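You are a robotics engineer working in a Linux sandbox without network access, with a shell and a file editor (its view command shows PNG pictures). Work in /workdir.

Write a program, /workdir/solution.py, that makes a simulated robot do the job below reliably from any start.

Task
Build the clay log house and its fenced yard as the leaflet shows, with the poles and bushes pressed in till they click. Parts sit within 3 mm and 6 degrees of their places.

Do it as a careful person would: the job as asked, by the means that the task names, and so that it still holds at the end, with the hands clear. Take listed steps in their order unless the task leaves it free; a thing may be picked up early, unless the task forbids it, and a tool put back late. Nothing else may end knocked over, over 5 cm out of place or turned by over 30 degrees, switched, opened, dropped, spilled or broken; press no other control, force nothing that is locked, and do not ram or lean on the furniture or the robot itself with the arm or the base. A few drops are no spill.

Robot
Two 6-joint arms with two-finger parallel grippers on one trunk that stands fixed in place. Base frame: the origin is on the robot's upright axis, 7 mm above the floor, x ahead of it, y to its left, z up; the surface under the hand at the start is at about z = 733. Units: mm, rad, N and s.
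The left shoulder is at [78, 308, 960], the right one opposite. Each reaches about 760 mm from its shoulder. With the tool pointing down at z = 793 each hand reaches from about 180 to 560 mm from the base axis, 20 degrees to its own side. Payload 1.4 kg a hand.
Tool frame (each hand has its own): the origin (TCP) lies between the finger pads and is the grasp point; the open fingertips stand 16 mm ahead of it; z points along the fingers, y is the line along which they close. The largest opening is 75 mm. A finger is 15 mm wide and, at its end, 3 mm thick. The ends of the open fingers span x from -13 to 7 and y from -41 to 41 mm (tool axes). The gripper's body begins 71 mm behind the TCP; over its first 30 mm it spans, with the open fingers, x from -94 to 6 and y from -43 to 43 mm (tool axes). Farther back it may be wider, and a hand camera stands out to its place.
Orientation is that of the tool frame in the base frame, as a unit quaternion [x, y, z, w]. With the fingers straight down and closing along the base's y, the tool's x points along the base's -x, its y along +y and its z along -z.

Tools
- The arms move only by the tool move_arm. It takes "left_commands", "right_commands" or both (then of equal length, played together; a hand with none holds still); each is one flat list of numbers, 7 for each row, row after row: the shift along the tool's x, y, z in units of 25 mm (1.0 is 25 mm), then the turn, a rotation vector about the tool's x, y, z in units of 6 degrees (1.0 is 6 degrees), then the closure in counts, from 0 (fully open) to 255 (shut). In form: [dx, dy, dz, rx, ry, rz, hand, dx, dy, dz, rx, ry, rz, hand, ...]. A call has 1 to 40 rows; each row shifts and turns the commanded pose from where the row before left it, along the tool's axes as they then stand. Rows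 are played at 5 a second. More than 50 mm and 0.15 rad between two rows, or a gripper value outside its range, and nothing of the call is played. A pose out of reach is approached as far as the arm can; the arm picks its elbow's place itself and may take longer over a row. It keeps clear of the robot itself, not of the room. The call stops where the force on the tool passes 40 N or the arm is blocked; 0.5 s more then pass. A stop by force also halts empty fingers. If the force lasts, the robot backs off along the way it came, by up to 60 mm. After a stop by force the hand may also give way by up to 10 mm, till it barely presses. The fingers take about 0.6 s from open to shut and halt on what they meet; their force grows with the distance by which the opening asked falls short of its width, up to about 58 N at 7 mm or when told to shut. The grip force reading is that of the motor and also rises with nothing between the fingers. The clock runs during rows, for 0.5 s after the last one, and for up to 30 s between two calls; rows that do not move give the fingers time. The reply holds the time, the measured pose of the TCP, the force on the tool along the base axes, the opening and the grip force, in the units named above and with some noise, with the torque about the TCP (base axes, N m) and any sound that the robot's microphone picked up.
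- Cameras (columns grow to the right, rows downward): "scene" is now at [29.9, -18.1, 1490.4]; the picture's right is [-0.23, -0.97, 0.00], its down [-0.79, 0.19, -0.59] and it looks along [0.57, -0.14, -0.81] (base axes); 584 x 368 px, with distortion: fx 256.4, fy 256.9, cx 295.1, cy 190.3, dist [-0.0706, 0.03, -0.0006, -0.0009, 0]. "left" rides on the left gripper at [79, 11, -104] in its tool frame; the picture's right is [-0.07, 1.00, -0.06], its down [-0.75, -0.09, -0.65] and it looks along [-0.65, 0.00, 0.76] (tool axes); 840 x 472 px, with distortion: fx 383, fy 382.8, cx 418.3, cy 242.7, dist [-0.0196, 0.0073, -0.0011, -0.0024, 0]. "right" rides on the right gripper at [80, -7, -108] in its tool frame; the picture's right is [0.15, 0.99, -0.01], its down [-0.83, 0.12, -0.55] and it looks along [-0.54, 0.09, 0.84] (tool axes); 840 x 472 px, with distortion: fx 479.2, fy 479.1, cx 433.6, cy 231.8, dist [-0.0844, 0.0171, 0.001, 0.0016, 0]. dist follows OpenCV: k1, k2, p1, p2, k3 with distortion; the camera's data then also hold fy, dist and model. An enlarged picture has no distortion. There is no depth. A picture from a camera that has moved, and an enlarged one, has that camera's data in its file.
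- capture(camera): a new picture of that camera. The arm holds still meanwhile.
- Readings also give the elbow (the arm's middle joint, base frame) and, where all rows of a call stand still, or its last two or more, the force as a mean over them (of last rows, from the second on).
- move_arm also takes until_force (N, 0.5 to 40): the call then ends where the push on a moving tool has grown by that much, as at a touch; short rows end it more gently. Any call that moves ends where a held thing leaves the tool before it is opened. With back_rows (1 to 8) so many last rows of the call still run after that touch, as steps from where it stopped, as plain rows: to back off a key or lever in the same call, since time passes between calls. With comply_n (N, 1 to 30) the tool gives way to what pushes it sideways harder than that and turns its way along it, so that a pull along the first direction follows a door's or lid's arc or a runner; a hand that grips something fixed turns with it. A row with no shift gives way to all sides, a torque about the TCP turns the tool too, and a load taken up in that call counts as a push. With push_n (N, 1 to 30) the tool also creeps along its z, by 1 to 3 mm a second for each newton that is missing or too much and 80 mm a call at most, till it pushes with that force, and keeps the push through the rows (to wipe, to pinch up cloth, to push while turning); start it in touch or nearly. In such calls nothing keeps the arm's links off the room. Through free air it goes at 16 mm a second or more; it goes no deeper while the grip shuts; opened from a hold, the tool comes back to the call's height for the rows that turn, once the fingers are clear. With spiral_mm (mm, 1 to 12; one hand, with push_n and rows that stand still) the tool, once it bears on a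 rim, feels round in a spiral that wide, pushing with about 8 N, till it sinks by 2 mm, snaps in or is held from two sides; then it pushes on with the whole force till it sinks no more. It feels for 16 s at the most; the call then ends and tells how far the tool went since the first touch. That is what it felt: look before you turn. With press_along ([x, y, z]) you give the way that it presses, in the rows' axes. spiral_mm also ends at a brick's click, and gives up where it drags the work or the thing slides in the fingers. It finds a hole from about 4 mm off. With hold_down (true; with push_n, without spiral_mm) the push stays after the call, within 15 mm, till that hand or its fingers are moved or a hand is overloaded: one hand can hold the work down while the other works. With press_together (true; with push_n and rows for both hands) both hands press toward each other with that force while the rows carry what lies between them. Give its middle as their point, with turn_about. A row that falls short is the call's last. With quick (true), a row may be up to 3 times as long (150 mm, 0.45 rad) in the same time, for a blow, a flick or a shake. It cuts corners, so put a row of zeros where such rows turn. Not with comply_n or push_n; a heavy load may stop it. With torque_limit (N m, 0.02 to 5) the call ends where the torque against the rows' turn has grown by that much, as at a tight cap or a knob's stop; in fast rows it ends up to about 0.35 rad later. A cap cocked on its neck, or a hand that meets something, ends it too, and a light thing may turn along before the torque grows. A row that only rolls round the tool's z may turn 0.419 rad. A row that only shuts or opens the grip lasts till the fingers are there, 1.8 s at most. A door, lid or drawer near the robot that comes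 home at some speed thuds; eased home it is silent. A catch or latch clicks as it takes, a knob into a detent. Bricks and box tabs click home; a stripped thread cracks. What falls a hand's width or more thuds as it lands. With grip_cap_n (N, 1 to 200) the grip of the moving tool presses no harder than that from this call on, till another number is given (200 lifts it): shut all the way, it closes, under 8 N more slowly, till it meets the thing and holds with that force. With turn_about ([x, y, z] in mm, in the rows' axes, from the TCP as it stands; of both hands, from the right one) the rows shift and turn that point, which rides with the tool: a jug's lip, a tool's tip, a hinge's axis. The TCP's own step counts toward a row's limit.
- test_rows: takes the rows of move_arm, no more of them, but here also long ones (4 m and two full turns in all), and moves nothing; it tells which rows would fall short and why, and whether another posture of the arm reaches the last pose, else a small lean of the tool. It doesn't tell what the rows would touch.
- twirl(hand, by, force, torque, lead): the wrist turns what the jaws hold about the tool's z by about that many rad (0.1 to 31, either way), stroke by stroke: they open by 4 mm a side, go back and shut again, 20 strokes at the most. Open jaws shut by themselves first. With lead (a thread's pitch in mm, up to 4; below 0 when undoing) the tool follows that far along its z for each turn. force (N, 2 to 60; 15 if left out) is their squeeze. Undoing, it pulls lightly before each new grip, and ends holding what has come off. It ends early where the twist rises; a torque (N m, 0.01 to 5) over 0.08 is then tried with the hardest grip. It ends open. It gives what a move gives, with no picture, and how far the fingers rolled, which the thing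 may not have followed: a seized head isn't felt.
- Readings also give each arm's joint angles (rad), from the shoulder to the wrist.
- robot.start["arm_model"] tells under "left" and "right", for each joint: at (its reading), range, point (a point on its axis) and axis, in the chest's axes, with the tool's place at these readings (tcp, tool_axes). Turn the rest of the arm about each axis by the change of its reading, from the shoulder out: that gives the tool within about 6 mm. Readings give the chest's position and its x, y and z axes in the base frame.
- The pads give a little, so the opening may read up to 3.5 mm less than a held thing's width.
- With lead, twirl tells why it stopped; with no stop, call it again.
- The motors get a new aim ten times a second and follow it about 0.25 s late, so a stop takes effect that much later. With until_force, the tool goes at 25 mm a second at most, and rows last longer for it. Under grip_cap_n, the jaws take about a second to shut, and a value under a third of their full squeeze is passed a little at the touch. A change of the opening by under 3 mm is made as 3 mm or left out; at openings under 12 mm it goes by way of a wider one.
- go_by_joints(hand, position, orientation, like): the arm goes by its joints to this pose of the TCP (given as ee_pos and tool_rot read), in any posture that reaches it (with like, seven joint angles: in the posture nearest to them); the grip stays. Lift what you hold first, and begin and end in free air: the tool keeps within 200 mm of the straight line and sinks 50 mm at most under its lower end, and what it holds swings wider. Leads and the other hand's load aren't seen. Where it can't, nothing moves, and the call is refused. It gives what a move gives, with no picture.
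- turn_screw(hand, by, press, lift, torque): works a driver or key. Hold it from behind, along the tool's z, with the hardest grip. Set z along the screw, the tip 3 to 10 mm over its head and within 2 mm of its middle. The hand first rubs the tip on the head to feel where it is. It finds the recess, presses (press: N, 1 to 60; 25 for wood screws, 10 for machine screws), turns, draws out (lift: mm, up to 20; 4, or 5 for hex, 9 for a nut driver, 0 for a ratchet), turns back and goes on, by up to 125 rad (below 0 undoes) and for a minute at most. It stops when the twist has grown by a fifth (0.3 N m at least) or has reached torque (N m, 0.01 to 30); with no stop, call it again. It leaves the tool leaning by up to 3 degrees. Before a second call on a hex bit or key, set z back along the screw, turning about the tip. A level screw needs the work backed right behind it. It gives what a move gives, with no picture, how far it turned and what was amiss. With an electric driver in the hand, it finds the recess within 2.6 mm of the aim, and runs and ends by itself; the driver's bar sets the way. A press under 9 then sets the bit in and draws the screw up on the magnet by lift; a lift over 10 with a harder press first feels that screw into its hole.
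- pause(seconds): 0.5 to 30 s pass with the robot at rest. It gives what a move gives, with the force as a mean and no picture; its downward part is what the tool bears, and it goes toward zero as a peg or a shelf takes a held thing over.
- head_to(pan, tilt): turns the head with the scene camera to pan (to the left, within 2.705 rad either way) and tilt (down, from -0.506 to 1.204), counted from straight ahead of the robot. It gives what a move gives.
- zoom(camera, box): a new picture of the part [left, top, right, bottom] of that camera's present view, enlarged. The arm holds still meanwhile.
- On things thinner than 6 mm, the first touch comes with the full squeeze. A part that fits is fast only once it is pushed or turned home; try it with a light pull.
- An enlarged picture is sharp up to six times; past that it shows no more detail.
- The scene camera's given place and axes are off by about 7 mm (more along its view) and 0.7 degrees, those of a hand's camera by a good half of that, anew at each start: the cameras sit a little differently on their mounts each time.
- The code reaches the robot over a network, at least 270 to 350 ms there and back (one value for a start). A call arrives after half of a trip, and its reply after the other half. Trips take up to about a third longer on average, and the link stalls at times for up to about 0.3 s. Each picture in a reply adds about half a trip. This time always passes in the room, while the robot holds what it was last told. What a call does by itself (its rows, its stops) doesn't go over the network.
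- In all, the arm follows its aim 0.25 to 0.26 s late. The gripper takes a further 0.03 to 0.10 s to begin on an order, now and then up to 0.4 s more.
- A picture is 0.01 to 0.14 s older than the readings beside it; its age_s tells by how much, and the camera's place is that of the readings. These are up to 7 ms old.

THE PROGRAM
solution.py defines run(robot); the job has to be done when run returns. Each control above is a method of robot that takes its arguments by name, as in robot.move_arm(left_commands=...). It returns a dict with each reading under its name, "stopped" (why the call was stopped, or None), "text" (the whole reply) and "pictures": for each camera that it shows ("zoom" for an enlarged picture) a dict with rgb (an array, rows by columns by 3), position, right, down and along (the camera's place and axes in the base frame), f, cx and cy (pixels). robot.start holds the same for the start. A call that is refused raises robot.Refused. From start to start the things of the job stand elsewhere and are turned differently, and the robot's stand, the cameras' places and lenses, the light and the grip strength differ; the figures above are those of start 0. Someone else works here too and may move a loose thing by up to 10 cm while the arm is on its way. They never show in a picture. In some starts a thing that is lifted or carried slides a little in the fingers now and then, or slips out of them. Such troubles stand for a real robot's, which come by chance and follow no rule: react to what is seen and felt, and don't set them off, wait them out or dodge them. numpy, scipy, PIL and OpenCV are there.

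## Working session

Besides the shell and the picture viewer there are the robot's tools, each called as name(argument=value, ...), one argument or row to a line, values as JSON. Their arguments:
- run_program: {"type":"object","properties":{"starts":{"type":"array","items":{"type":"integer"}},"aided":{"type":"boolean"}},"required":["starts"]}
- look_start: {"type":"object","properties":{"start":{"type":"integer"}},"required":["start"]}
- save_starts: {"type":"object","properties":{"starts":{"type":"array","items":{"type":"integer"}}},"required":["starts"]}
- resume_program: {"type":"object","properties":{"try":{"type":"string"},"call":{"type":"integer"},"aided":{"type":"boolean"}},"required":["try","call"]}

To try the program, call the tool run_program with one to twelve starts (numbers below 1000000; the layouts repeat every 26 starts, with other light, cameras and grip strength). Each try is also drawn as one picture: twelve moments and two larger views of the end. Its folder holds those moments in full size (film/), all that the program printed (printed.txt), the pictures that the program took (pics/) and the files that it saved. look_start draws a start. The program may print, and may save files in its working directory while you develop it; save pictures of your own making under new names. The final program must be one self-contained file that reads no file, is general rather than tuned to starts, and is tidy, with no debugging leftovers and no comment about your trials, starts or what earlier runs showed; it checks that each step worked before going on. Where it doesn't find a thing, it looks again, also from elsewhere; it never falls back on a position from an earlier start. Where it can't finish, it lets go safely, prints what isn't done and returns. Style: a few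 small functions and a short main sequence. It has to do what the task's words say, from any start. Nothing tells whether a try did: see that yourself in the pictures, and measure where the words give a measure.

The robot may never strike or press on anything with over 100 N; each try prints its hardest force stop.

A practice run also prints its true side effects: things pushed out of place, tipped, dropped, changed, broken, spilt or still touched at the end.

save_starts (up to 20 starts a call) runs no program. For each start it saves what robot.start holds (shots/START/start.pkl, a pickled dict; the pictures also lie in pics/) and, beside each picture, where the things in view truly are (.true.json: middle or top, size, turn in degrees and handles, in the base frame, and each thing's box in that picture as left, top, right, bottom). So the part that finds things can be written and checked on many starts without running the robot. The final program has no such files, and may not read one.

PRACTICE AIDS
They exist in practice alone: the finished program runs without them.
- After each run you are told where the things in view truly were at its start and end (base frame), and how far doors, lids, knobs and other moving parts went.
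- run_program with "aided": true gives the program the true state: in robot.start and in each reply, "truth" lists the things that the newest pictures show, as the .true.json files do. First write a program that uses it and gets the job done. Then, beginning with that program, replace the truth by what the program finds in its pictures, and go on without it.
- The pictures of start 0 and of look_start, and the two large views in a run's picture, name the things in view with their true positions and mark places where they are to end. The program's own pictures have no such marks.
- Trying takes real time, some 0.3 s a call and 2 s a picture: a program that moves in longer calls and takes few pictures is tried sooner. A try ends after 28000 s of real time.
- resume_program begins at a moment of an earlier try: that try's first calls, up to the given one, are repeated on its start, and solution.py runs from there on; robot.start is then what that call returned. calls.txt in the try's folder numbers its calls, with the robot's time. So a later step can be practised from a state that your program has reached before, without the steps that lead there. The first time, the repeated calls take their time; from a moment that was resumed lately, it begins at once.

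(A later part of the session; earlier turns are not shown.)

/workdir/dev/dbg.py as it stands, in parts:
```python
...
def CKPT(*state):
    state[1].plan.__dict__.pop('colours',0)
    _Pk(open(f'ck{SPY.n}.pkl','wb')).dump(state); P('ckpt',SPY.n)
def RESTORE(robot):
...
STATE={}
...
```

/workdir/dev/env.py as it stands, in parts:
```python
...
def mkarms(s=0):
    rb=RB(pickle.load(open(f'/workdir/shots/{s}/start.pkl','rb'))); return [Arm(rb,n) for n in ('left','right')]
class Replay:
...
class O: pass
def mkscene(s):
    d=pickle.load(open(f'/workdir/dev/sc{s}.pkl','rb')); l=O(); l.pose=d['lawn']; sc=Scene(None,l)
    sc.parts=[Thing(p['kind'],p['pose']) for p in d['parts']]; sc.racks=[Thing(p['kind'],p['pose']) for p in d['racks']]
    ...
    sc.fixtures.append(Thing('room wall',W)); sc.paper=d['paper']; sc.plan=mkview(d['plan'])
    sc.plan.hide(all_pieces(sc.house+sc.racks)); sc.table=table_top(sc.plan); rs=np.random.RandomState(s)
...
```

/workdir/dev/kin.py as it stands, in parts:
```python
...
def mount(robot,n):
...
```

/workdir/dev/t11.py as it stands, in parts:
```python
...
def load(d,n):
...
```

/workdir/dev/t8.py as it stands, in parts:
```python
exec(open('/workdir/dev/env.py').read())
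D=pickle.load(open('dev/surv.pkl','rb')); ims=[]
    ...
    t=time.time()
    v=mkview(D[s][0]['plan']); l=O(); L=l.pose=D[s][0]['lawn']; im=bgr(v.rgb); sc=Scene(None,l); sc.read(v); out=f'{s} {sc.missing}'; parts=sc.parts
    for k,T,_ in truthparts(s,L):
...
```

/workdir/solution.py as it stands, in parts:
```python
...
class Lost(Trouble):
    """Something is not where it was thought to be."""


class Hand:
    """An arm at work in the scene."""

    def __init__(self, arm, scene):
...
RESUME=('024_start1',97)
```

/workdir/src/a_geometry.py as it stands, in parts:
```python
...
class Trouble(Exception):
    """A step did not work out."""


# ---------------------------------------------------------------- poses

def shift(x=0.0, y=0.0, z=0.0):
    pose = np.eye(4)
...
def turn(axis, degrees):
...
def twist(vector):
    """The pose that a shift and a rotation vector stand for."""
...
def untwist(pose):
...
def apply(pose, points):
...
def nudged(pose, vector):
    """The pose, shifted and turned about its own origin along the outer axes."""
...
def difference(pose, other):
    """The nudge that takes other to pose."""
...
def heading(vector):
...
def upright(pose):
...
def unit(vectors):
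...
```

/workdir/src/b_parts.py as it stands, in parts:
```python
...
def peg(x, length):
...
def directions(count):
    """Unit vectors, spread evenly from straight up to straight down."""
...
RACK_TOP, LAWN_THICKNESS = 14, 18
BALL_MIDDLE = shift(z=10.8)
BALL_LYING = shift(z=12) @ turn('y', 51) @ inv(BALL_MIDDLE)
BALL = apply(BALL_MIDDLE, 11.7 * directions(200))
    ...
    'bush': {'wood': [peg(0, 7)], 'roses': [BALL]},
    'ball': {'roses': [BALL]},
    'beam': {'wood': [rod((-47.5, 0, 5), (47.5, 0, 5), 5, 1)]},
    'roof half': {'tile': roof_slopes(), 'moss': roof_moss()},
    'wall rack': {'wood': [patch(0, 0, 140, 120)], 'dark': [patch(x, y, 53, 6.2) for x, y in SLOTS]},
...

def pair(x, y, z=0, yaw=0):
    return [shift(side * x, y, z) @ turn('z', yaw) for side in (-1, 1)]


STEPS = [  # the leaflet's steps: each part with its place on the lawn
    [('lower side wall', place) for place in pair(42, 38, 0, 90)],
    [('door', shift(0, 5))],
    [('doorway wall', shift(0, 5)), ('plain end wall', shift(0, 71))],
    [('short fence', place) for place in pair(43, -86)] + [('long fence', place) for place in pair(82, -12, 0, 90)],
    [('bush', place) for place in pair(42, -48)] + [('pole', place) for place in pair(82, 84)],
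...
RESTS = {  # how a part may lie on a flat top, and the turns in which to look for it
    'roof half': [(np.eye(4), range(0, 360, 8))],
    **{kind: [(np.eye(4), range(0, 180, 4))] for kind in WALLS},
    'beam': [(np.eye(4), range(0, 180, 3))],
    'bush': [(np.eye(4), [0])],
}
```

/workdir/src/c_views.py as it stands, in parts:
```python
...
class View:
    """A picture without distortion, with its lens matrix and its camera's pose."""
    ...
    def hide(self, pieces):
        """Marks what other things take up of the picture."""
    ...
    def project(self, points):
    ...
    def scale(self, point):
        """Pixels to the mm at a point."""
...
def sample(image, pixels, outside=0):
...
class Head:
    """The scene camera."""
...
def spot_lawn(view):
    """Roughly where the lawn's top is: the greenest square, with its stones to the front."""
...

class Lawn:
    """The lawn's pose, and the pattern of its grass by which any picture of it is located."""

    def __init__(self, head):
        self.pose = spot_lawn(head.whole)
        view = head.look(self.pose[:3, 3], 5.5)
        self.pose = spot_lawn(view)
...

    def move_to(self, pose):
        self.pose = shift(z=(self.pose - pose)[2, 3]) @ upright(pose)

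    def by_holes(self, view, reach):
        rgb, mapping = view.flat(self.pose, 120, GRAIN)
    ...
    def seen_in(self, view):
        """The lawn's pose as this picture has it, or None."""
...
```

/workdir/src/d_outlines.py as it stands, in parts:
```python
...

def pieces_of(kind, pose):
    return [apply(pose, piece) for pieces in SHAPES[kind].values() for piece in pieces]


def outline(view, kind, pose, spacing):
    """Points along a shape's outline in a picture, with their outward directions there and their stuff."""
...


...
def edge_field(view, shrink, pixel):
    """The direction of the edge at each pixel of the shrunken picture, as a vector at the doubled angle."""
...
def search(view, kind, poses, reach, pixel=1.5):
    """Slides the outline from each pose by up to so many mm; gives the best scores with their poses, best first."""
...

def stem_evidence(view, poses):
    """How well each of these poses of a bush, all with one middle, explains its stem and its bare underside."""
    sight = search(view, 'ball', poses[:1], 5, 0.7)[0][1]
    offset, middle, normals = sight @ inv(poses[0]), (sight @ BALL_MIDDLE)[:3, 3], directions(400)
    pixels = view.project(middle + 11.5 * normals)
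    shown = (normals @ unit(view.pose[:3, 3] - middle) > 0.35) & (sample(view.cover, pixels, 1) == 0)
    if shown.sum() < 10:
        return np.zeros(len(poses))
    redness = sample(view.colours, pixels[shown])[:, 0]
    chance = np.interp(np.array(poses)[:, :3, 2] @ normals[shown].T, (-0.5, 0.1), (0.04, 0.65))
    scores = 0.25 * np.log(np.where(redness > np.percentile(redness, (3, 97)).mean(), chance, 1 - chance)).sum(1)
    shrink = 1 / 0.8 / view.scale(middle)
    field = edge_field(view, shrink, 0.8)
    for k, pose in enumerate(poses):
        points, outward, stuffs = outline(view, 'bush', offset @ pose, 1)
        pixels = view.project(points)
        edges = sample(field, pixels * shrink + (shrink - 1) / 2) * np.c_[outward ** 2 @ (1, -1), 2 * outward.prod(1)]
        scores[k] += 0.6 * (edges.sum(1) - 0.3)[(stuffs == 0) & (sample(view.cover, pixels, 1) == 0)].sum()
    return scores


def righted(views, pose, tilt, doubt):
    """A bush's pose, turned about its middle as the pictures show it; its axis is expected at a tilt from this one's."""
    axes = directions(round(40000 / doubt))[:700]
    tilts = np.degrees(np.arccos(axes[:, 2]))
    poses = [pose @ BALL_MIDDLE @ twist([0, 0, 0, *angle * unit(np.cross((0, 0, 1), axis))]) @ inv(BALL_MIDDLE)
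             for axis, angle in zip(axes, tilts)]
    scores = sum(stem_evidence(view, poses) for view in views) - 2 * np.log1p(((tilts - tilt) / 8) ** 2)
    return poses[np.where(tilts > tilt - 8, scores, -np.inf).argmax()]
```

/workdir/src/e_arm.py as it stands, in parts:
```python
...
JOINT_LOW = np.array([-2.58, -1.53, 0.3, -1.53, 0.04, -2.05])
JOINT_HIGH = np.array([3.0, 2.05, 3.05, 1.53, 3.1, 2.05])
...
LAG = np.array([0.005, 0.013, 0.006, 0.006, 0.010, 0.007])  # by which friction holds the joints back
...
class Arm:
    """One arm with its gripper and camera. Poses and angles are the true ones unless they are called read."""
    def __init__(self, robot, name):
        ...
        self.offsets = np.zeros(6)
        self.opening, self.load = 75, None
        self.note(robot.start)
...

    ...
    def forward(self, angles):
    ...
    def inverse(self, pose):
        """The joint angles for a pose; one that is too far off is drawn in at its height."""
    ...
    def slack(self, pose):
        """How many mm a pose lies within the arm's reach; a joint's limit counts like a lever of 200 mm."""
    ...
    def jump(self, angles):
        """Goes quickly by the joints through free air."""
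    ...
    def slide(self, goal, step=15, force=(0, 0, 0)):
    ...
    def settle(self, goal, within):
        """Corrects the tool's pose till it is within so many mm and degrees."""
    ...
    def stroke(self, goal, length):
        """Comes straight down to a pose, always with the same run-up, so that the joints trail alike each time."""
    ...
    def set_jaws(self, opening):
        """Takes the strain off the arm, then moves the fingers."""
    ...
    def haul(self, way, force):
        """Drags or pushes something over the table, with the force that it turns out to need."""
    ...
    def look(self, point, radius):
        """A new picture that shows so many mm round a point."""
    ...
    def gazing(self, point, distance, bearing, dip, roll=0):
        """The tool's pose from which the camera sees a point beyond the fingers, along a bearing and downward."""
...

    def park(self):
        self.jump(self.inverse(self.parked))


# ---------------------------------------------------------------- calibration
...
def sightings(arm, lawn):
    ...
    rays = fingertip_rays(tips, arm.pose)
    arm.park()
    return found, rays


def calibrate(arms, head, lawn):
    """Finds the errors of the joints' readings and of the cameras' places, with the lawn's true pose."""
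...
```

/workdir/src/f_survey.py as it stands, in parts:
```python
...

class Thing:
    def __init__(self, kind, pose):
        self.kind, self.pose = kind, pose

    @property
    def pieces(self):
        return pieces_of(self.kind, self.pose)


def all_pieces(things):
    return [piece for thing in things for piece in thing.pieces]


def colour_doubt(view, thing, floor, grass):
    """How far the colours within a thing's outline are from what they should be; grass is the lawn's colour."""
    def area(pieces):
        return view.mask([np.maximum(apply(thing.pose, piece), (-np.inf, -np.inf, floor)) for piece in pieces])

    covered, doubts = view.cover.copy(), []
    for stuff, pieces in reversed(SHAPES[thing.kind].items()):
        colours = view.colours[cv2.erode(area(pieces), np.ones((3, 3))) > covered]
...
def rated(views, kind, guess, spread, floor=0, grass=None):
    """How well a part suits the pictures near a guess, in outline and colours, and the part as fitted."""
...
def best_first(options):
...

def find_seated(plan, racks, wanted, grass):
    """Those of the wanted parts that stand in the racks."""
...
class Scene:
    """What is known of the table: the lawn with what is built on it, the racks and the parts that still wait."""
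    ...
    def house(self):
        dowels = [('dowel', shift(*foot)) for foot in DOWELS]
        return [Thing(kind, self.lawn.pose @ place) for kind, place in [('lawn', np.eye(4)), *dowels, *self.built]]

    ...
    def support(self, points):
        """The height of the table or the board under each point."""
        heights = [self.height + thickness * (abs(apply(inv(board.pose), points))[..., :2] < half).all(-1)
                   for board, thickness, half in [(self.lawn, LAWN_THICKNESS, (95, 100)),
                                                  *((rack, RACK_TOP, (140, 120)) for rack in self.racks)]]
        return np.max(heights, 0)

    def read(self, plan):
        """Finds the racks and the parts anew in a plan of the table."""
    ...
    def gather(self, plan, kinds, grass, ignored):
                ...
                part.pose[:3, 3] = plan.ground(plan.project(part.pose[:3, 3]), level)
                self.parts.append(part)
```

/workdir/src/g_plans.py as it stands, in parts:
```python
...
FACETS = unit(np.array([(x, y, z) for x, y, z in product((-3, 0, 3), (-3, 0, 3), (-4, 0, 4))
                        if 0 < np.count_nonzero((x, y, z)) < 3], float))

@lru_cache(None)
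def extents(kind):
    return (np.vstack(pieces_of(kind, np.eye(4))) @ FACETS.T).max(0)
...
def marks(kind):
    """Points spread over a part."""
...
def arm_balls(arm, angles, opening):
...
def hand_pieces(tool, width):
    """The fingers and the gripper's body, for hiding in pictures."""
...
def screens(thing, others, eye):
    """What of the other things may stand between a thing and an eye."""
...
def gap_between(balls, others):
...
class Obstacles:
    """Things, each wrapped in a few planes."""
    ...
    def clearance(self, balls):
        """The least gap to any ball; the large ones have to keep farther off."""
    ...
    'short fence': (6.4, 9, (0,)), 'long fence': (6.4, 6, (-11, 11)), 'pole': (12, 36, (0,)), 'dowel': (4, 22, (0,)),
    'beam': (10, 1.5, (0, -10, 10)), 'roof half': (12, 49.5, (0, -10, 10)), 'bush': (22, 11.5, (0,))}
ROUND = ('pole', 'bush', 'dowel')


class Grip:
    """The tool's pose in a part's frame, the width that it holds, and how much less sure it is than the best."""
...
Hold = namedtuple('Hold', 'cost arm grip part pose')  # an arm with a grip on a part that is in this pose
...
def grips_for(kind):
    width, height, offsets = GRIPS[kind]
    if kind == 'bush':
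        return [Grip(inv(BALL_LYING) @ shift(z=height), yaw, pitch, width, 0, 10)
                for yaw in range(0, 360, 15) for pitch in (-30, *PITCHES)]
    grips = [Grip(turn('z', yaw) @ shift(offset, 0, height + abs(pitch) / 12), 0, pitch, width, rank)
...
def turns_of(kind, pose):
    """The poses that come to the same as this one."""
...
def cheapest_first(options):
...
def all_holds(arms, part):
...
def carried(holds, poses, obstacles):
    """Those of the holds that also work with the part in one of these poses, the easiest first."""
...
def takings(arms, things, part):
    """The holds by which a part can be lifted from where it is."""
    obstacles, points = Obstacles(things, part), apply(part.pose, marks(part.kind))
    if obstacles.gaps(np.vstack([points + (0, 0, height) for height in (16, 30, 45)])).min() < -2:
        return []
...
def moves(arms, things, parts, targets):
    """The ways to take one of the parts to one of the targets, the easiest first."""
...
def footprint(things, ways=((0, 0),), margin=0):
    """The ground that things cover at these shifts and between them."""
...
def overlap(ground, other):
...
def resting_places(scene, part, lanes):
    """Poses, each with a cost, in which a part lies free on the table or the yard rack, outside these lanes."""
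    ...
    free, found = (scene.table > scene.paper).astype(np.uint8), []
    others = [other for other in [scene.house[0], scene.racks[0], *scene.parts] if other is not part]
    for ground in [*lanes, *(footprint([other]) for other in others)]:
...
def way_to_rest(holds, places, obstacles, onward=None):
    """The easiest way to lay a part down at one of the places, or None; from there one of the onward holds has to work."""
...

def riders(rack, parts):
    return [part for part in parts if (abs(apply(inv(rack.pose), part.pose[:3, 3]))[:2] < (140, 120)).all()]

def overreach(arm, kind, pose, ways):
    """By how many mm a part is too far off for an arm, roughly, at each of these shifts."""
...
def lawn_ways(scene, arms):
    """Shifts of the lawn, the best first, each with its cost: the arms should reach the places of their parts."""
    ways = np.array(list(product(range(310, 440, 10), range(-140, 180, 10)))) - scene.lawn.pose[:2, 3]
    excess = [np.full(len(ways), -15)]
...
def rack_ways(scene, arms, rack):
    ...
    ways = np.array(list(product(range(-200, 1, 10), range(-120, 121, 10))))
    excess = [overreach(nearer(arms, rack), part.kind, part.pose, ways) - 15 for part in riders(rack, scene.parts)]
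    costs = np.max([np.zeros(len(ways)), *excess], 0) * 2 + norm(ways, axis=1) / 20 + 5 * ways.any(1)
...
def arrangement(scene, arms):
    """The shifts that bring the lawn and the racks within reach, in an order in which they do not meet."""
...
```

```bash
cd /workdir && rm -f .gitignore && python3 - <<'E'
import re
def sub(f,a,b):
    s=open(f).read(); assert s.count(a)>=1,(f,a); open(f,'w').write(s.replace(a,b))
sub('src/g_plans.py',"ROUND = ('pole', 'bush', 'dowel')","ROUND = ('pole', 'bush', 'dowel')\nPITCHES = (-20, -10, 0, 10, 20, 30, 38, 46, 53)")
sub('src/g_plans.py',"'bush': (22, 11.5, (0,))","'bush': (22, 12, (0,))")
# Thing moves up front, the lawn is one
s=open('src/f_survey.py').read()
a=s.index('class Thing:'); b=s.index('def colour_doubt'); thing=s[a:b]; s=s[:a]+s[b:]
s=s.replace("return [Thing(kind, self.lawn.pose @ place) for kind, place in [('lawn', np.eye(4)), *dowels, *self.built]]","return [self.lawn] + [Thing(kind, self.lawn.pose @ place) for kind, place in dowels + self.built]")
s=s.replace('''    def read(self, plan):''','''    def riders(self, board):
        return [part for part in self.parts if (abs(apply(inv(board.pose), part.middle))[:2] < HALVES[board.kind]).all()]

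    def move(self, board, pose):
        """Notes that a board has gone to another place, with what is on it."""
        change = shift(z=(board.pose - pose)[2, 3]) @ upright(pose) @ inv(board.pose)
        for thing in [*self.riders(board), board]:
            thing.pose = change @ thing.pose

    def track(self, board):
        """Looks where a board is now."""
        for times in (4.5, 3):
            view = self.head.look(board.pose[:3, 3], times)
            view.hide(all_pieces(self.house + self.fixtures[1:2]))
            seen = board.seen_in(view) if board is self.lawn else rack_near(view, board)
            if seen is not None:
                return self.move(board, seen)
        raise Lost(f'the {board.kind} is not in sight')

    def survey(self):
        self.track(self.lawn)
        self.read(self.head.survey(self.height))
        SURVEYED(self)

    def read(self, plan):''')
s=s.replace('''        heights = [self.height + thickness * (abs(apply(inv(board.pose), points))[..., :2] < half).all(-1)
                   for board, thickness, half in [(self.lawn, LAWN_THICKNESS, (95, 100)),
                                                  *((rack, RACK_TOP, (140, 120)) for rack in self.racks)]]
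        return np.max(heights, 0)''','''        rises = [thickness * (abs(apply(inv(board.pose), points))[..., :2] < HALVES[board.kind]).all(-1)
                 for board, thickness in zip([self.lawn, *self.racks], (LAWN_THICKNESS, RACK_TOP, RACK_TOP))]
        return self.height + np.max(rises, 0)''')
s=s.replace('''def find_seated(''','''def rack_near(view, rack):
    """A rack's pose, not far from where it is thought to be, or None."""
    score, pose = search(view, rack.kind, [rack.pose @ turn('z', yaw / 2) for yaw in range(-50, 51)], 50)[0]
    DBG(' rack', score, difference(pose, rack.pose))
    return pose if score > 0.3 else None


def find_seated(''')
s=s.replace('''                self.parts.append(part)''','''                if kind == 'bush':
                    part.pose = shift(*part.pose[:3, 3]) @ BALL_LYING
                self.parts.append(part)''')
open('src/f_survey.py','w').write(s)
s=open('src/d_outlines.py').read()
a=s.index('def pieces_of'); b=s.index('def outline'); po=s[a:b]; s=s[:a]+s[b:]
a=s.index('\ndef stem_evidence')
s=s[:a]+'''def stem_evidence(view, poses):
    """How well each of these poses of a bush, all with one middle, explains its stem and its bare underside."""
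    sight = search(view, 'ball', poses[:1], 3, 0.7)[0][1]
    offset, middle, normals = sight @ inv(poses[0]), (sight @ BALL_MIDDLE)[:3, 3], directions(400)
    pixels = view.project(middle + 11.5 * normals)
    shown = (normals @ unit(view.pose[:3, 3] - middle) > 0.35) & (sample(view.cover, pixels, 1) == 0)
    if shown.sum() < 10:
        return np.zeros(len(poses))
    redness = sample(view.colours, pixels[shown])[:, 0]
    chance = np.interp(np.array(poses)[:, :3, 2] @ normals[shown].T, (-0.5, 0.1), (0.04, 0.65))
    scores = 0.3 * np.log(np.where(redness > np.percentile(redness, (3, 97)).mean(), chance, 1 - chance)).sum(1)
    shrink = 1 / 0.8 / view.scale(middle)
    field = edge_field(view, shrink, 0.8)
    for k, pose in enumerate(poses):
        points, outward, _ = outline(view, 'stem', offset @ pose, 0.7)
        pixels = view.project(points)
        edges = sample(field, pixels * shrink + (shrink - 1) / 2) * np.c_[outward ** 2 @ (1, -1), 2 * outward.prod(1)]
        beyond = norm(pixels - view.project(middle), axis=1) / view.scale(middle) - 12.5
        scores[k] += 0.5 * (edges.sum(1) - 0.25) @ (beyond.clip(0, 1) * (sample(view.cover, pixels, 1) == 0))
    return scores


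def righted(views, pose, tilt):
    """A bush's pose, turned about its middle as the pictures show it; its axis is expected at a tilt from this one's."""
    expected = pose[:3, 2]
    for axes in (directions(700), directions(16000)[:130]):
        turns = unit(np.cross((0, 0, 1), axes)) * np.degrees(np.arccos(axes[:, 2:]))
        poses = np.array([pose @ BALL_MIDDLE @ twist([0, 0, 0, *vector]) @ inv(BALL_MIDDLE) for vector in turns])
        odd = np.degrees(np.arccos((poses[:, :3, 2] @ expected).clip(-1, 1))) - tilt
        pose = poses[np.argmax(sum(stem_evidence(view, poses) for view in views) - 2 * np.log1p((odd / 8) ** 2))]
    return pose
'''
open('src/d_outlines.py','w').write(s)
s=open('src/b_parts.py').read()
s=s.replace("    'ball': {'roses': [BALL]},\n","    'ball': {'roses': [BALL]},\n    'stem': {'wood': [peg(0, 7)]},\n")
s=s.replace("BALL_MIDDLE = shift","HALVES = {'lawn': (95, 100), 'wall rack': (140, 120), 'yard rack': (140, 120)}\nBALL_MIDDLE = shift",1)
s=s.replace("}\n\n\n\ndef pair","}\n\n\ndef pair")
g=open('src/g_plans.py').read()
a=g.index('@lru_cache(None)\ndef marks'); b=g.index('@lru_cache(None)\ndef hand_balls'); mk=g[a:b]; g=g[:a]+g[b:]
a=g.index('def riders('); b=g.index('def overreach'); g=g[:a]+g[b:]
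g=g.replace('riders(rack, scene.parts)','scene.riders(rack)').replace('scene.house[0]','scene.lawn')
open('src/g_plans.py','w').write(g)
s+='\n\n'+po+mk+'''class Thing:
    def __init__(self, kind, pose):
        self.kind, self.pose = kind, pose

    @property
    def pieces(self):
        return pieces_of(self.kind, self.pose)

    @property
    def points(self):
        return apply(self.pose, marks(self.kind))

    @property
    def middle(self):
        return self.points.mean(0)


def all_pieces(things):
    return [piece for thing in things for piece in thing.pieces]
'''
open('src/b_parts.py','w').write(s)
sub('src/c_views.py','class Lawn:','class Lawn(Thing):')
sub('src/c_views.py',"        self.pose = spot_lawn(head.whole)\n","        super().__init__('lawn', spot_lawn(head.whole))\n")
sub('src/c_views.py','''    def move_to(self, pose):
        self.pose = shift(z=(self.pose - pose)[2, 3]) @ upright(pose)

''','')
sub('src/a_geometry.py','''    """A step did not work out."""
''','''    """A step did not work out."""


class Lost(Trouble):
    """Something is not where it was thought to be."""
''')
sub('src/e_arm.py','''
    def park(self):
        self.jump(self.inverse(self.parked))
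''','''
    def rise(self):
        self.jump(self.inverse(self.parked))
''')
sub('src/e_arm.py','arm.park()','arm.rise()')
sub('src/e_arm.py','self.opening, self.load = 75, None','self.opening = 75')
sub('src/g_plans.py',"""    obstacles, points = Obstacles(things, part), apply(part.pose, marks(part.kind))
    if obstacles.gaps(np.vstack([points +""","""    obstacles = Obstacles(things, part)
    if obstacles.gaps(np.vstack([part.points +""")
E
cat > src/h_hands.py <<'E'


# ---------------------------------------------------------------- moving about, looking and taking

LOW_VIEWS, HIGH_VIEWS = list(product((260, 320, 400), (25, 35, 50))), list(product((220, 280), (45, 60, 75)))


class Hand(Arm):
    """An arm at work in the scene."""

    def __init__(self, robot, name):
        super().__init__(robot, name)
        self.scene = self.other = self.load = None
        self.error = np.eye(4)  # takes the arm's poses to where its camera finds them, beside the lawn

    @property
    def tool(self):
        return self.error @ self.pose

    @property
    def held(self):
        return Thing(self.load.kind, self.tool @ self.load.pose)

    def holding(self, pose):
        """The arm's pose that brings the load to this one."""
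        return inv(self.error) @ pose @ inv(self.load.pose)

    def bulk(self):
        """The larger balls that fill the arm; with a load, also where it will be when it has set that down."""
        balls = arm_balls(self, self.angles, self.width)
        balls = balls[balls[:, 3] > 7]
        return np.vstack([balls, balls - (0, 0, 50, 0)]) if self.load else balls

    def room(self, angles, obstacles, others):
        """How far the arm and its load would stay from things and from the other arm."""
        balls = arm_balls(self, angles, self.width)
        apart = gap_between(balls[balls[:, 3] > 7], others).min()
        if self.load:
            balls = np.vstack([balls, np.insert(apply(self.forward(angles), self.load.points), 3, 0, 1)])
        return min(obstacles.clearance(balls), apart - 50)

    def route(self, goal):
        """The stops on the lowest clear way to a pose, or None."""
        obstacles, others, routes = Obstacles(self.scene.things), self.other.bulk(), []
        for detour, level in product(([], [self.parked]), self.scene.height + np.array([0, 120, 170, 230, 300, 380])):
            up, over = [[shift(z=level - end[2, 3]) @ end] * int(end[2, 3] < level - 15) for end in (self.pose, goal)]
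            stops = [self.inverse(pose) for pose in (self.pose, *up, *detour, *over, goal)]
            stops = np.clip(stops, JOINT_LOW + 0.06, JOINT_HIGH - 0.06)
            path = np.linspace(stops[:-1], stops[1:], 14, axis=1).reshape(-1, 6)
            rooms = np.array([self.room(angles, obstacles, others) for angles in path])
            ends = [rooms[k] - 3 + 60 * norm(path - path[k], axis=1) for k in (0, -1)]
            if (rooms > np.min(ends, 0).clip(max=25)).all():
                return stops[1:]
            if rooms.min() > min(0, rooms[0] - 3):
                routes.append((rooms.min(), stops[1:]))
        return best_first(routes)[0][1] if routes else None

    def travel(self, *goals):
        """Goes to the first of these poses to which there is a way."""
        for goal in goals:
            stops = [] if norm(difference(goal, self.pose)) < 12 else self.route(goal)
            if stops is not None:
                for angles in stops:
                    self.jump(angles)
                return
        raise Trouble(f'the {self.name} arm finds no clear way')

    def park(self):
        self.travel(self.parked)

    def viewpoints(self, thing, earlier, stands):
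        """Poses from which the camera sees a thing well, and from another side than these earlier cameras."""
        points, middle, others, options = thing.points, thing.middle, self.other.bulk(), []
        obstacles, blinds = Obstacles(self.scene.things), Obstacles(self.scene.things, thing)
        fingers = arm_balls(self.other, self.other.angles, self.other.width)
        for (distance, dip), bearing in product(stands, range(-180, 180, 15)):
            pose = self.gazing(middle, distance, bearing, dip)
            if self.slack(pose) > 0 and self.room(self.inverse(pose), obstacles, others) > 25:
                eye = apply(pose, self.mount[:3, 3])
                sights = (points[:, None] + unit(eye - middle) * np.arange(12, distance, 14)[:, None]).reshape(-1, 3)
                gaps = gap_between(np.insert(sights, 3, 3, 1), fingers[fingers[:, 3] > 4])
                free = (np.minimum(blinds.gaps(sights), gaps).reshape(len(points), -1) > 0).all(1)
                alike = np.cos(np.radians([heading(middle - camera[:3, 3]) - bearing for camera in earlier]))
                options.append((5 * free.mean() - (3 + 0.7 * alike) @ alike ** 4 - distance / 200 - dip / 60
                                - 0.3 * norm(self.inverse(pose) - self.angles), pose))
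        return [pose for _, pose in best_first(options)[:8]]

    def picture(self, points):
        """A picture that takes in these points."""
        whole = View(None, self.lens, self.pose @ self.mount)
        pixels = whole.project(points).clip(0, 2 * self.lens[:2, 2])
        middle = whole.pose[:3, 3] + 200 * whole.ray((pixels.min(0) + pixels.max(0)) / 2)
        return self.look(middle, (np.ptp(pixels, axis=0) / (3.5, 2) + 1).max() / whole.scale(middle))

    def screened(self, view, thing):
        """The picture with the hands and whatever stands before a thing marked."""
        others = [other for other in self.scene.house[1:] + self.scene.parts if other is not thing]
        view.hide(screens(thing, others + self.scene.fixtures[1:2], view.pose[:3, 3])
                  + hand_pieces(view.pose @ inv(self.mount), self.width)
                  + hand_pieces(self.other.tool, self.other.width))
        return view

    def close_up(self, part):
        return self.screened(self.picture(np.vstack(part.points[:, None] + 25 * FACETS)), part)

    def lawn_view(self, thing):
        """A picture of a thing over the lawn, with the camera located by the lawn; None if that fails."""
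        lawn = self.scene.lawn
        view = self.picture(np.vstack([*thing.pieces, *lawn.pieces]))
        seen = lawn.seen_in(view)
        DBG(' lawn', self.name, None if seen is None else difference(seen, lawn.pose))
        if seen is None:
            return None
        if norm(difference(seen, lawn.pose)) > 8:
            self.scene.move(lawn, seen)
            raise Lost('the lawn has moved')
        self.error = lawn.pose @ inv(seen)
        view.pose = self.error @ view.pose
        return view

    def examine(self, part, grip):
        """Finds a part's exact pose from several sides, and stays above it."""
        above, views = shift(z=50) @ part.pose @ grip.pose, []
        self.other.park()
        for stands in [LOW_VIEWS] * 3 if part.kind == 'bush' else [HIGH_VIEWS]:
            self.travel(*self.viewpoints(part, [above @ self.mount, *(view.pose for view in views)], stands))
            views.append(self.close_up(part))
        self.travel(above)
        views.append(self.close_up(part))
        score, found = located(views, part, (6, 6, 2.5, 4, 4, 5), self.scene.support(part.middle))
        if score < 0.2:
            raise Lost(f'the {part.kind} is not where it was')
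        if part.kind == 'bush':
            found.pose = righted(views, shift(*(found.pose @ BALL_MIDDLE)[:3, 3]) @ inv(BALL_MIDDLE), 51)
            LOCATED(views, part, None, 0, found, score, [])
        part.pose = found.pose

    def lower(self, tool, opening):
        """Brings the fingers down to a pose from above."""
        self.other.park()
        self.travel(shift(z=50) @ tool)
        self.opening = opening
        self.slide(shift(z=28) @ tool, 8)
        self.settle(shift(z=28) @ tool, (2, 2, 6, 2, 2, 2))
        self.slide(tool, 10)
        self.settle(tool, 1.5)

    def grasp(self, thing, grip):
        self.lower(thing.pose @ grip.pose, grip.opening)
        self.set_jaws(0)
        DBG('gripped', difference(self.pose, thing.pose @ grip.pose), self.width)
        if not -3 < self.width - grip.width < 3:
            raise Lost(f'the fingers miss the {thing.kind}')

    def take(self, part, grip):
        self.grasp(part, grip)
        slip = untwist(inv(self.pose) @ part.pose @ grip.pose) * (1, 0, 1, 0, 1, 0)
        self.load, self.error = Thing(part.kind, twist(slip) @ inv(grip.pose)), np.eye(4)
        self.scene.parts.remove(part)
        self.slide(shift(z=55) @ self.pose, 10)

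    def lay_down(self, pose):
        self.error = np.eye(4)
        self.travel(self.holding(shift(z=50) @ pose))
        self.slide(self.holding(shift(z=10) @ pose), 10)
        self.settle(self.holding(shift(z=8) @ pose), (3, 3, 4, 2, 2, 3))
        self.slide(self.holding(pose), 4, (0, 0, -3))
        self.scene.parts.append(self.held)
        self.let_go()

    def let_go(self):
        self.set_jaws(self.width + 14)
        self.load = None
        self.slide(shift(z=50) @ self.pose, 10)
        self.set_jaws(75)


def located(views, part, spread, floor):
    """A part's pose from close pictures, with its score; it is known to about this spread along its own axes."""
    if part.kind == 'bush':
        score, ball = located(views, Thing('ball', part.pose), [spread[0]] * 3 + [0.1] * 3, floor)
        return score, Thing('bush', ball.pose)
    middle, spread = shift(*marks(part.kind).mean(0)), np.array(spread)
    axis = np.eye(6)[3 + spread[3:].argmax()] * spread
    turned = [part.pose @ middle @ twist(share * axis) @ inv(middle) for share in np.linspace(-2, 2, 7)]
    sights = [search(view, part.kind, turned, 16, 1)[0][1] for view in views]
    guesses = [part.pose]
    for chosen in [*zip(zip(views, sights)), zip(views, sights)]:
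        weight, pull = np.diag(1 / spread[:3] ** 2), np.zeros(3)
        for view, sight in chosen:
            ray = unit(apply(inv(sight @ middle), view.pose[:3, 3]))
            across = np.eye(3) - np.outer(ray, ray)
            weight, pull = weight + across, pull + across @ (inv(part.pose) @ sight)[:3, 3]
        guesses.append(shift(*apply(part.pose, np.linalg.solve(weight, pull)) - sight[:3, 3]) @ sight)
    options = [rated(views, part.kind, guess, spread / 2, floor + 1) for guess in guesses]
    odd = [norm(untwist(inv(part.pose) @ found.pose) / spread) for _, found in options]
    score, found = best_first((score / (1 + (off / 8) ** 2), found) for (score, found), off in zip(options, odd))[0]
    LOCATED(views, part, spread, floor, found, score, options)
    return score, found
E
cat > src/i_fitting.py <<'E'


# ---------------------------------------------------------------- fitting parts

ENTRIES = {  # heights over the seat: where a part comes between others, where it has to be in line; its leading point
    'lower side wall': (60, 60, (0, 0, 0)), 'window wall': (24, 24, (0, 0, 0)), 'gable': (18, 6, (0, 0, 18)),
    'plain end wall': (33, 33, (0, 0, 27)), 'doorway wall': (33, 33, (0, 0, 27)), 'door': (8, 8, (10, 0, -8)),
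    'short fence': (8, 8, (0, 0, -8)), 'long fence': (8, 8, (0, 0, -8)), 'pole': (7, 7, (0, 0, -7)),
    'bush': (7, 7, (0, 0, -7)), 'beam': (9, 7, (0, 0, 0)), 'roof half': (8, 5, (0, 0, 25))}
CLICKING = ('pole', 'bush')


class Fitting:
    """One hand sets its load into a seat, while the other watches."""

    def __init__(self, hand, seat):
        self.hand, self.seat, self.kind = hand, seat, hand.load.kind
        self.stands = []  # from where the other hand has looked

    def views(self, thing, anew):
        """More and more pictures of a thing: the hand's own, then the other's from one side after another."""
        hand, watcher, views = self.hand, self.hand.other, []
        for number, looker in enumerate((hand, watcher, watcher, watcher)):
            if number > (0 if anew else 1):
                watcher.travel(*watcher.viewpoints(thing(), [hand.pose @ hand.mount, *self.stands[-2:]], LOW_VIEWS))
                self.stands.append(watcher.pose @ watcher.mount)
            view = looker.lawn_view(thing())
            if view:
                views.append(looker.screened(view, thing()))
                if len(views) > 1 + (self.kind == 'bush'):
                    yield views

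    def sight(self, thing, spread, anew):
        """Where the part is, beside the lawn."""
        options = [(0, None)]
        for views in self.views(thing, anew):
            options.append(located(views, thing(), spread, self.hand.scene.lawn.pose[2, 3]))
            if options[-1][0] > 0.45:
                break
        score, found = best_first(options)[0]
        if score < 0.2:
            raise Lost(f'the {self.kind} is not made out')
        if self.kind == 'bush':
            found.pose = righted(views, found.pose, 0)
            LOCATED(views, thing(), None, 0, found, score, [])
        return found.pose

    def measure(self, anew):
        """Looks how the load lies in the fingers."""
        hand = self.hand
        spread = (3, 3, 4, 4, 4, 0.1) if self.kind in ROUND else (4, 1.5, 4, 1.5, 4, 1.5)
        pose = self.sight(lambda: hand.held, spread, anew)
        hand.load.pose = inv(hand.tool) @ pose

    @property
    def height(self):
        return (self.hand.held.pose - self.seat)[2, 3]

    def press(self):
        """Pushes the load home; tells whether it got there."""
        hand = self.hand
        for force in (10, 18, 26, 33) if self.kind in CLICKING else (5, 10, 15):
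            hand.slide(hand.holding(self.seat), 10, (0, 0, -force))
            DBG(' pushed', force, untwist(inv(self.seat) @ hand.held.pose), hand.reply[hand.name + '_wrist_force'], SOUND(hand.reply))
            if 'snap' in hand.reply['text']:
                return True
            if self.kind not in CLICKING and self.height < 2:
                self.measure(False)
                if (abs(difference(hand.held.pose, self.seat)) < (2, 2, 1.2, 3, 3, 3)).all():
                    return True
                if self.height < -2:
                    break
        return False

    def enter(self):
        """Feels whether the load has found its way in."""
        hand, depth = self.hand, ENTRIES[self.kind][1] - 3
        if self.kind == 'door':
            hand.slide(hand.holding(shift(z=5) @ self.seat), 5, 3 * self.seat[:3, 0] - (0, 0, 4))
        if self.height > depth:
            hand.slide(shift(z=-2) @ hand.pose, 5, (0, 0, -7))
            DBG(' probed', untwist(inv(self.seat) @ hand.held.pose), hand.reply[hand.name + '_wrist_force'])
        return self.height < depth

    def insert(self):
        """Comes down onto the seat again and again, each time corrected by how far it missed, till the part is in."""
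        hand, (clear, entry, tip) = self.hand, ENTRIES[self.kind]
        tip = shift(*tip)
        goal = shift(z=entry) @ self.seat @ tip
        if self.kind == 'door':
            goal = goal @ shift(x=-3) @ turn('y', 14)
        hand.travel(hand.holding(shift(z=clear - entry + 30) @ goal @ inv(tip)))
        self.measure(True)
        aim = shift(z=clear - entry + 5) @ goal
        hand.stroke(hand.holding(aim @ inv(tip)), 16)
        trim = difference(aim, hand.held.pose @ tip)
        DBG(' trim', trim)
        for attempt in range(14):
            spot = shift(*apply(turn('z', 137.5 * attempt), (0.45 * max(0, attempt - 2) ** 0.5, 0, 0))) @ goal
            hand.stroke(hand.holding(nudged(shift(z=-8) @ spot, trim) @ inv(tip)), clear - entry + 24)
            miss = difference(spot, hand.held.pose @ tip)
            DBG(' landed', untwist(inv(goal) @ hand.held.pose @ tip), hand.reply[hand.name + '_wrist_force'])
            if norm(miss[:2]) < 4 and self.enter() and self.press():
                return
            trim += miss * (0.7, 0.7, 0, 0, 0, 0.7)
            hand.slide(shift(z=clear + 12 - self.height) @ hand.pose, 8)
            if attempt % 2:
                self.measure(True)
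        raise Trouble(f'the {self.kind} does not go in')

    def release(self):
        """Lets go, and looks whether the part has stayed in its place."""
        part = Thing(self.kind, self.seat)
        self.hand.scene.parts.append(part)
        self.hand.let_go()
        if self.kind not in CLICKING:
            part.pose = self.sight(lambda: part, (2, 2, 2, 2, 2, 2), False)
        off = difference(part.pose, self.seat)
        if norm(off[:3]) > 2.3 or norm(off[3:]) > 4:
            raise Trouble(f'the {self.kind} has not stayed in its place')
        self.hand.scene.parts.remove(part)
E
cat > src/j_boards.py <<'E'


# ---------------------------------------------------------------- bringing things within reach

def fetch(choose):
    """Takes a part by the hold that is chosen, and chosen again after a close look at it."""
    examined = []
    while True:
        hold = choose()
        if (hold.arm, hold.part) in examined:
            hold.arm.take(hold.part, hold.grip)
            return hold
        hold.arm.examine(hold.part, hold.grip)
        examined.append((hold.arm, hold.part))


def way_aside(scene, hands, part, lanes, ghosts=()):
    """The easiest way to lay a part down outside these lanes, and clear of things that are yet to come, or None."""
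    holds = takings(hands, scene.things, part)
    return holds and way_to_rest(holds, resting_places(scene, part, lanes), Obstacles([*scene.things, *ghosts], part))


def clear_lanes(scene, hands, shifts):
    """Takes away what lies in the way of the boards, or only half on one."""
    def choose():
        hold = way_aside(scene, hands, part, lanes, ghosts)
        if not hold:
            raise Stuck(f'the {part.kind} cannot be laid aside')
        return hold

    lanes = [footprint([board], [(0, 0), way], 12) for board, way in shifts]
    ghosts = [Thing(thing.kind, shift(*way) @ thing.pose) for board, way in shifts for thing in scene.riders(board)]
    for part in list(scene.parts):
        feet = part.points[part.points[:, 2] < part.pose[2, 3] + 10]
        if scene.support(feet).min() == scene.height and feet[:, 2].min() < scene.height + 8 and any(overlap(lane, footprint([part])) for lane in lanes):
            DBG('===== aside', part.kind)
            try:
                hold = fetch(choose)
                hold.arm.lay_down(hold.pose)
            except Stuck as stuck:
                print(stuck)


def best_pull(scene, hands, board, miss):
    """The hold by which a board is dragged farthest on its way without turning much, and how far that is."""
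    house = scene.house
    handles, options = house[1:] if board is scene.lawn else scene.riders(board), []
    radius = norm(HALVES[board.kind]) / 1.8
    for handle in handles:
        grasp = {'dowel': 12, 'pole': 12, 'short fence': 25, 'long fence': 25}.get(handle.kind, 70)
        if handle.kind in ('bush', 'beam', 'roof half') or handle.pose[2, 3] > scene.height + 20:
            continue
        lever = np.cross(handle.pose[:3, 3] - board.pose[:3, 3], unit(miss[:3]))[2]
        rate = np.degrees(np.copysign(max(abs(lever) - grasp, 1), lever) / (radius ** 2 + lever ** 2))
        length = min(norm(miss[:2]), (miss[5] + 13 * np.sign(rate)) / rate)
        way, obstacles = shift(*unit(miss[:2]) * length), scene.fixtures + house + scene.racks + scene.parts
        holds = carried(all_holds(hands, handle), [handle.pose], Obstacles(obstacles, handle))
        holds = carried(holds, [way @ handle.pose], Obstacles(scene.fixtures))
        options += [(length - 2 * hold.cost - abs(lever) / 10, hold, way[:2, 3]) for hold in holds[:1] if length > 12]
    if not options:
        raise Stuck(f'the {board.kind} cannot be dragged')
    return best_first(options)[0][1:]


def drag(scene, hands, board, way):
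    goal = shift(*way) @ board.pose
    for _ in range(7):
        miss = difference(goal, board.pose)
        if norm(miss[:2]) < 15:
            return
        (_, hand, grip, handle, _), way = best_pull(scene, hands, board, miss)
        DBG('===== drag', board.kind, miss, hand.name, handle.kind, way)
        if board is not scene.lawn:
            hand.examine(handle, grip)
        hand.grasp(handle, grip)
        shove(hand, board, way)


def shove(hand, board, way):
    """Moves a board with the fingers that are on it, then looks where it has got to."""
    start = hand.pose
    hand.haul(way, 11 if board.kind == 'lawn' else 4)
    DBG('hauled', way, difference(hand.pose, start), hand.reply[hand.name + '_wrist_force'])
    hand.scene.move(board, shift(*(hand.pose - start)[:2, 3]) @ board.pose)
    hand.let_go()
    hand.park()
    hand.scene.track(board)


def bring_near(scene, hands):
    shifts = arrangement(scene, hands)
    DBG('arrangement', [(board.kind, way) for board, way in shifts])
    clear_lanes(scene, hands, shifts)
    for board, way in shifts:
        drag(scene, hands, board, way)


def push_back(scene, hands, rack, home):
    """Pushes a rack by its edges, with shut fingers, to where it lay."""
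    for _ in range(5):
        miss = untwist(inv(rack.pose) @ home)
        DBG('===== back', rack.kind, miss)
        if norm(miss[:2]) < 25:
            return
        options = []
        for axis, half in zip(np.eye(3), HALVES[rack.kind]):
            way, inward = rack.pose[:2, :3] @ (axis * miss[:3]), axis * np.sign(miss[:3])
            aside = np.clip(((miss[5] + 90) % 180 - 90) * 100 / (norm(way) + 30), -40, 40)
            spot = shift(*-inward * (half + 16)) @ turn('z', heading(inward)) @ shift(0, -aside, 4)
            holds = [Hold(-norm(way), hand, Grip(spot, yaw, pitch, -16, 0), rack, None)
                     for hand, yaw, pitch in product(hands, (-135, -90, 90, 135, 180), PITCHES)]
            holds = carried(holds, [rack.pose], Obstacles(scene.things))
            if norm(way) > 12 and not overlap(footprint([rack], [way]), footprint([scene.lawn], margin=8)):
                options += [(*hold, way) for hold in carried(holds, [shift(*way) @ rack.pose], Obstacles(scene.things, rack))]
        if not options:
            break
        _, hand, grip, _, _, way = cheapest_first(options)[0]
        hand.lower(rack.pose @ grip.pose, 0)
        shove(hand, rack, way + 10 * unit(way))
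    if norm((rack.pose - home)[:2, 3]) > 45:
        raise Trouble(f'the {rack.kind} is not back in its place')
E
cat > src/k_main.py <<'E'


# ---------------------------------------------------------------- the job

def next_move(scene, hands, kind, seats):
    """A way to bring a part to its seat; failing that, to lay it down more handily, or to take away what hinders."""
    parts = [part for part in scene.parts if part.kind == kind]
    for hold in moves(hands, scene.things, parts, seats):
        return hold
    for part in parts:
        obstacles, holds = Obstacles(scene.things, part), takings(hands, scene.things, part)
        onward = carried(all_holds(hands, part), seats, obstacles)
        hold = kind in RESTS and holds and onward and way_to_rest(holds, resting_places(scene, part, []), obstacles, onward)
        if hold:
            return hold
    for part, other in product(parts, scene.parts):
        if other is not part and other.kind in RESTS and norm(other.middle - part.middle) < 130:
            freed = moves(hands, [thing for thing in scene.things if thing is not other], [part], seats)
            hold = freed and way_aside(scene, hands, other, [footprint([part], margin=60)])
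            if hold:
                return hold
    raise Stuck(f'no {kind} can be brought to its place')


def place_part(scene, hands, kind, place):
    for _ in range(5):
        seats = turns_of(kind, scene.lawn.pose @ place)
        hold = fetch(lambda: next_move(scene, hands, kind, seats))
        DBG('fetched', hold.part.kind, hold.arm.name, hold.cost)
        if any(hold.pose is seat for seat in seats):
            fitting = Fitting(hold.arm, hold.pose)
            fitting.insert()
            fitting.release()
            scene.built.append((kind, place))
            return
        hold.arm.lay_down(hold.pose)
    raise Stuck(f'the {kind} does not come to lie handily')


def free_hands(scene, hands):
    """Lays down what the hands hold, and takes them out of the way."""
    for hand in sorted(hands, key=lambda hand: hand.opening < 75):
        if hand.load and hand.width > 2:
            hand.slide(shift(z=60) @ hand.pose, 10)
            grip = Grip(np.eye(4), 0, 0, hand.width, 0)
            grip.pose = inv(hand.load.pose)
            hold = way_to_rest([Hold(0, hand, grip, None, None)], resting_places(scene, hand.held, []), Obstacles(scene.things))
            hand.lay_down(hold.pose)
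        if hand.opening < 75:
            hand.let_go()
        hand.park()


def persist(scene, hands, action, *details):
    """Tries a step several times; after a trouble it frees the hands and looks at the table anew."""
    for attempt in range(6):
        try:
            if attempt:
                free_hands(scene, hands)
                scene.survey()
            return action(scene, hands, *details)
        except Trouble as trouble:
            print(f'{trouble}; looking again')
            TROUBLE(trouble)
    raise Trouble('giving up')


def set_up(robot):
    hands = [Hand(robot, 'left'), Hand(robot, 'right')]
    for hand in hands:
        hand.rise()
    head = Head(robot)
    lawn = Lawn(head)
    calibrate(hands, head, lawn)
    scene = Scene(head, lawn)
    for hand, other in zip(hands, hands[::-1]):
        hand.scene, hand.other = scene, other
    scene.survey()
    scene.homes = [rack.pose for rack in scene.racks]
    return scene, hands


def tidy_up(scene, hands):
    for rack, home in zip(scene.racks, scene.homes):
        push_back(scene, hands, rack, home)
    free_hands(scene, hands)


def run(robot):
    scene, hands = RESTORE(robot) if RESUME else set_up(robot)
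    STATE['scene'] = scene
    CKPT(scene, hands)
    if not scene.built:
        persist(scene, hands, bring_near)
    for kind, place in list(chain(*STEPS))[len(scene.built):]:
        CKPT(scene, hands)
        DBG('=====', kind)
        persist(scene, hands, place_part, kind, place)
    CKPT(scene, hands)
    persist(scene, hands, tidy_up)
E
python3 - <<'E'
def sub(f,a,b):
    s=open(f).read(); assert s.count(a)>=1,(f,a); open(f,'w').write(s.replace(a,b))
sub('/workdir/src/a_geometry.py','''    """Something is not where it was thought to be."""
''','''    """Something is not where it was thought to be."""


class Stuck(Trouble):
    """The arms have no way to do a step."""
''')
sub('/workdir/dev/dbg.py',"state[1].plan.__dict__","state[0].plan.__dict__")
sub('/workdir/dev/env.py',"l=O(); l.pose=d['lawn']; sc=Scene(None,l)","l=Lawn.__new__(Lawn); l.kind='lawn'; l.pose=d['lawn']; sc=Scene(None,l)")
sub('/workdir/dev/env.py',"return [Arm(rb,n) for","return [Hand(rb,n) for")
sub('/workdir/dev/t8.py',"l=O(); L=","l=Lawn.__new__(Lawn); l.kind='lawn'; L=")
open('/workdir/dev/dbg.py','a').write('''def TROUBLE(t):
    DBG('TROUBLE',repr(t),' < '.join(f.name for f in traceback.extract_tb(t.__traceback__)[:0:-1]),'|',REPLIES[-1][2]['text'][:300].replace('\\n',' / ') if REPLIES[-1][2].get('stopped') else '')
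def SURVEYED(sc):
    STATE['scene']=sc; v=sc.plan; im=np.ascontiguousarray(v.rgb[...,::-1])
    for t in sc.parts+sc.racks:
        for p in v.project(outline(v,t.kind,t.pose,2.5)[0]).round().astype(int):
            if 0<=p[1]<im.shape[0] and 0<=p[0]<im.shape[1]: im[p[1],p[0]]=(255,255,0)
    cv2.imwrite(f's{SPY.n}.jpg',im); DBG('surveyed; missing',sc.missing,'wall',untwist(sc.fixtures[2].pose)[[1,5]])
    pickle.dump(dict(plan=dict(rgb=v.rgb,lens=v.lens,pose=v.pose),lawn=sc.lawn.pose,built=sc.built),open(f's{SPY.n}.pkl','wb'))
''')
E
cat > dev/mock.py <<'E'
exec(open('/workdir/dev/env.py').read())
import traceback
OUT=[]
def DBG(*a):
    if a[0]=='arrangement': OUT.append(' '.join(f'{k[:4]}{w.astype(int)}' for k,w in a[1]))
    elif a[0]=='===== drag': OUT.append(f'drag:{a[1][:4]}/{a[4][:5]}')
def SOUND(r): return ''
def CKPT(*a): pass
def LOCATED(*a): pass
def TROUBLE(t): raise t
NC=Counter(); RESUME=1; STATE={}
def _jump(self,angles):
    NC['jump']+=1
    if ((angles<JOINT_LOW)|(angles>JOINT_HIGH)).any(): print('LIMIT',angles)
    self.read=self.command=self.forward(angles)
def _play(self,path,**o):
    NC['play']+=1; NC['rows']+=len(path); self.read=self.command=self.forward(path[-1]); self.width=max(self.opening,getattr(self,'want',0)); self.reply=dict(self.reply,text='snap')
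def _look(self,point,radius):
    NC['look']+=1; return View(np.zeros((475,840,3),np.uint8),self.lens,self.pose@self.mount)
Arm.jump=_jump; Arm.play=_play; Arm.look=_look; Arm.straining=lambda s,a,f:np.zeros(6); LAG=LAG*0+1e-6
_g=Hand.grasp
def g(self,thing,grip,*a): self.want=grip.width; return _g(self,thing,grip,*a)
Hand.grasp=g
_ld=Hand.lay_down
def ld(self,pose): OUT.append(f'lay:{self.load.kind[:5]}{pose[:2,3].astype(int)}'); return _ld(self,pose)
Hand.lay_down=ld
def located(views,part,*a): return 1,Thing(part.kind,part.pose)
def righted(views,pose,tilt): return pose@turn('z',RS.uniform(0,360))@shift(z=-1.2)@BALL_LYING if tilt else pose
Scene.track=lambda s,b:None
def mock(s):
    global RS; RS=np.random.RandomState(s)
    sc=mkscene(s); hands=mkarms(s); sc.lawn.seen_in=lambda v:sc.lawn.pose; sc.homes=[r.pose for r in sc.racks]
    for h,o in zip(hands,hands[::-1]): h.rise(); h.scene,h.other=sc,o
    return sc,hands
def fast():
    def tr(self,*goals): self.read=self.command=goals[0]
    Hand.travel=tr
    def ex(self,part,grip):
        if part.kind=='bush' and not hasattr(part,'known'): part.known=1; part.pose=shift(*(part.pose@BALL_MIDDLE)[:3,3]-(0,0,12))@turn('z',RS.uniform(0,360))@BALL_LYING
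    Hand.examine=ex
    Fitting.insert=lambda s:s.hand.travel(s.hand.holding(s.seat)); Fitting.release=lambda s:s.hand.let_go()
E
cat > dev/t10.py <<'E'
exec(open('/workdir/dev/mock.py').read())
if sys.argv[1]=='f': fast()
for s in map(int,sys.argv[2:]):
    t=time.time(); OUT.clear(); NC.clear(); sc,hands=mock(s); RESTORE=lambda r:(sc,hands)
    try: run(None)
    except Trouble as e: OUT.append('FAIL '+str(e)+' '+'<'.join(f.name for f in traceback.extract_tb(e.__traceback__)[:3:-1])); pickle.dump(([dict(kind=p.kind,pose=p.pose) for p in [sc.lawn]+sc.racks+sc.parts],sc.built),open(f'/tmp/fail{s}.pkl','wb'))
    print(s,' '.join(OUT),len(sc.built),f'{time.time()-t:.0f}s',dict(NC) if sys.argv[1]!='f' else '',flush=True)
E
export OMP_NUM_THREADS=1 OPENBLAS_NUM_THREADS=1; timeout 550 python3 dev/t10.py f 1 0 2 3
```

```text
no beam can be brought to its place; looking again
1 lawn[-177  -58] yard[-80   0] lay:bush[ 263 -390] drag:lawn/dowel drag:yard/short FAIL no beam can be brought to its place next_move<<lambda><fetch<place_part<persist 17 14s 
no beam can be brought to its place; looking again
0 yard[-50  60] lawn[-141  102] wall[-30   0] lay:doorw[315 375] lay:bush[ 255 -308] drag:yard/long  drag:lawn/dowel drag:wall/gable lay:roof [285 225] lay:bush[ 270 -201] lay:bush[ 270 -186] lay:bush[ 270 -186] FAIL no beam can be brought to its place next_move<<lambda><fetch<place_part<persist 17 26s 
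2 yard[  0 -20] lawn[-215  -17] wall[-110    0] lay:roof [ 330 -480] lay:bush[ 276 -285] drag:yard/short drag:lawn/dowel drag:wall/lower lay:roof [510 -45] lay:bush[ 246 -210] lay:bush[ 246 -210] lay:bush[ 246 -210] lay:bush[ 246 -210] 20 13s 
no beam can be brought to its place; looking again
3 yard[-120 -110] lawn[-181 -149] wall[-20 -10] lay:roof [ 465 -495] lay:bush[ 255 -218] lay:bush[ 235 -277] drag:yard/long  drag:lawn/dowel drag:wall/lower lay:bush[ 397 -280] lay:bush[ 397 -304] FAIL no beam can be brought to its place next_move<<lambda><fetch<place_part<persist 17 21s 
```

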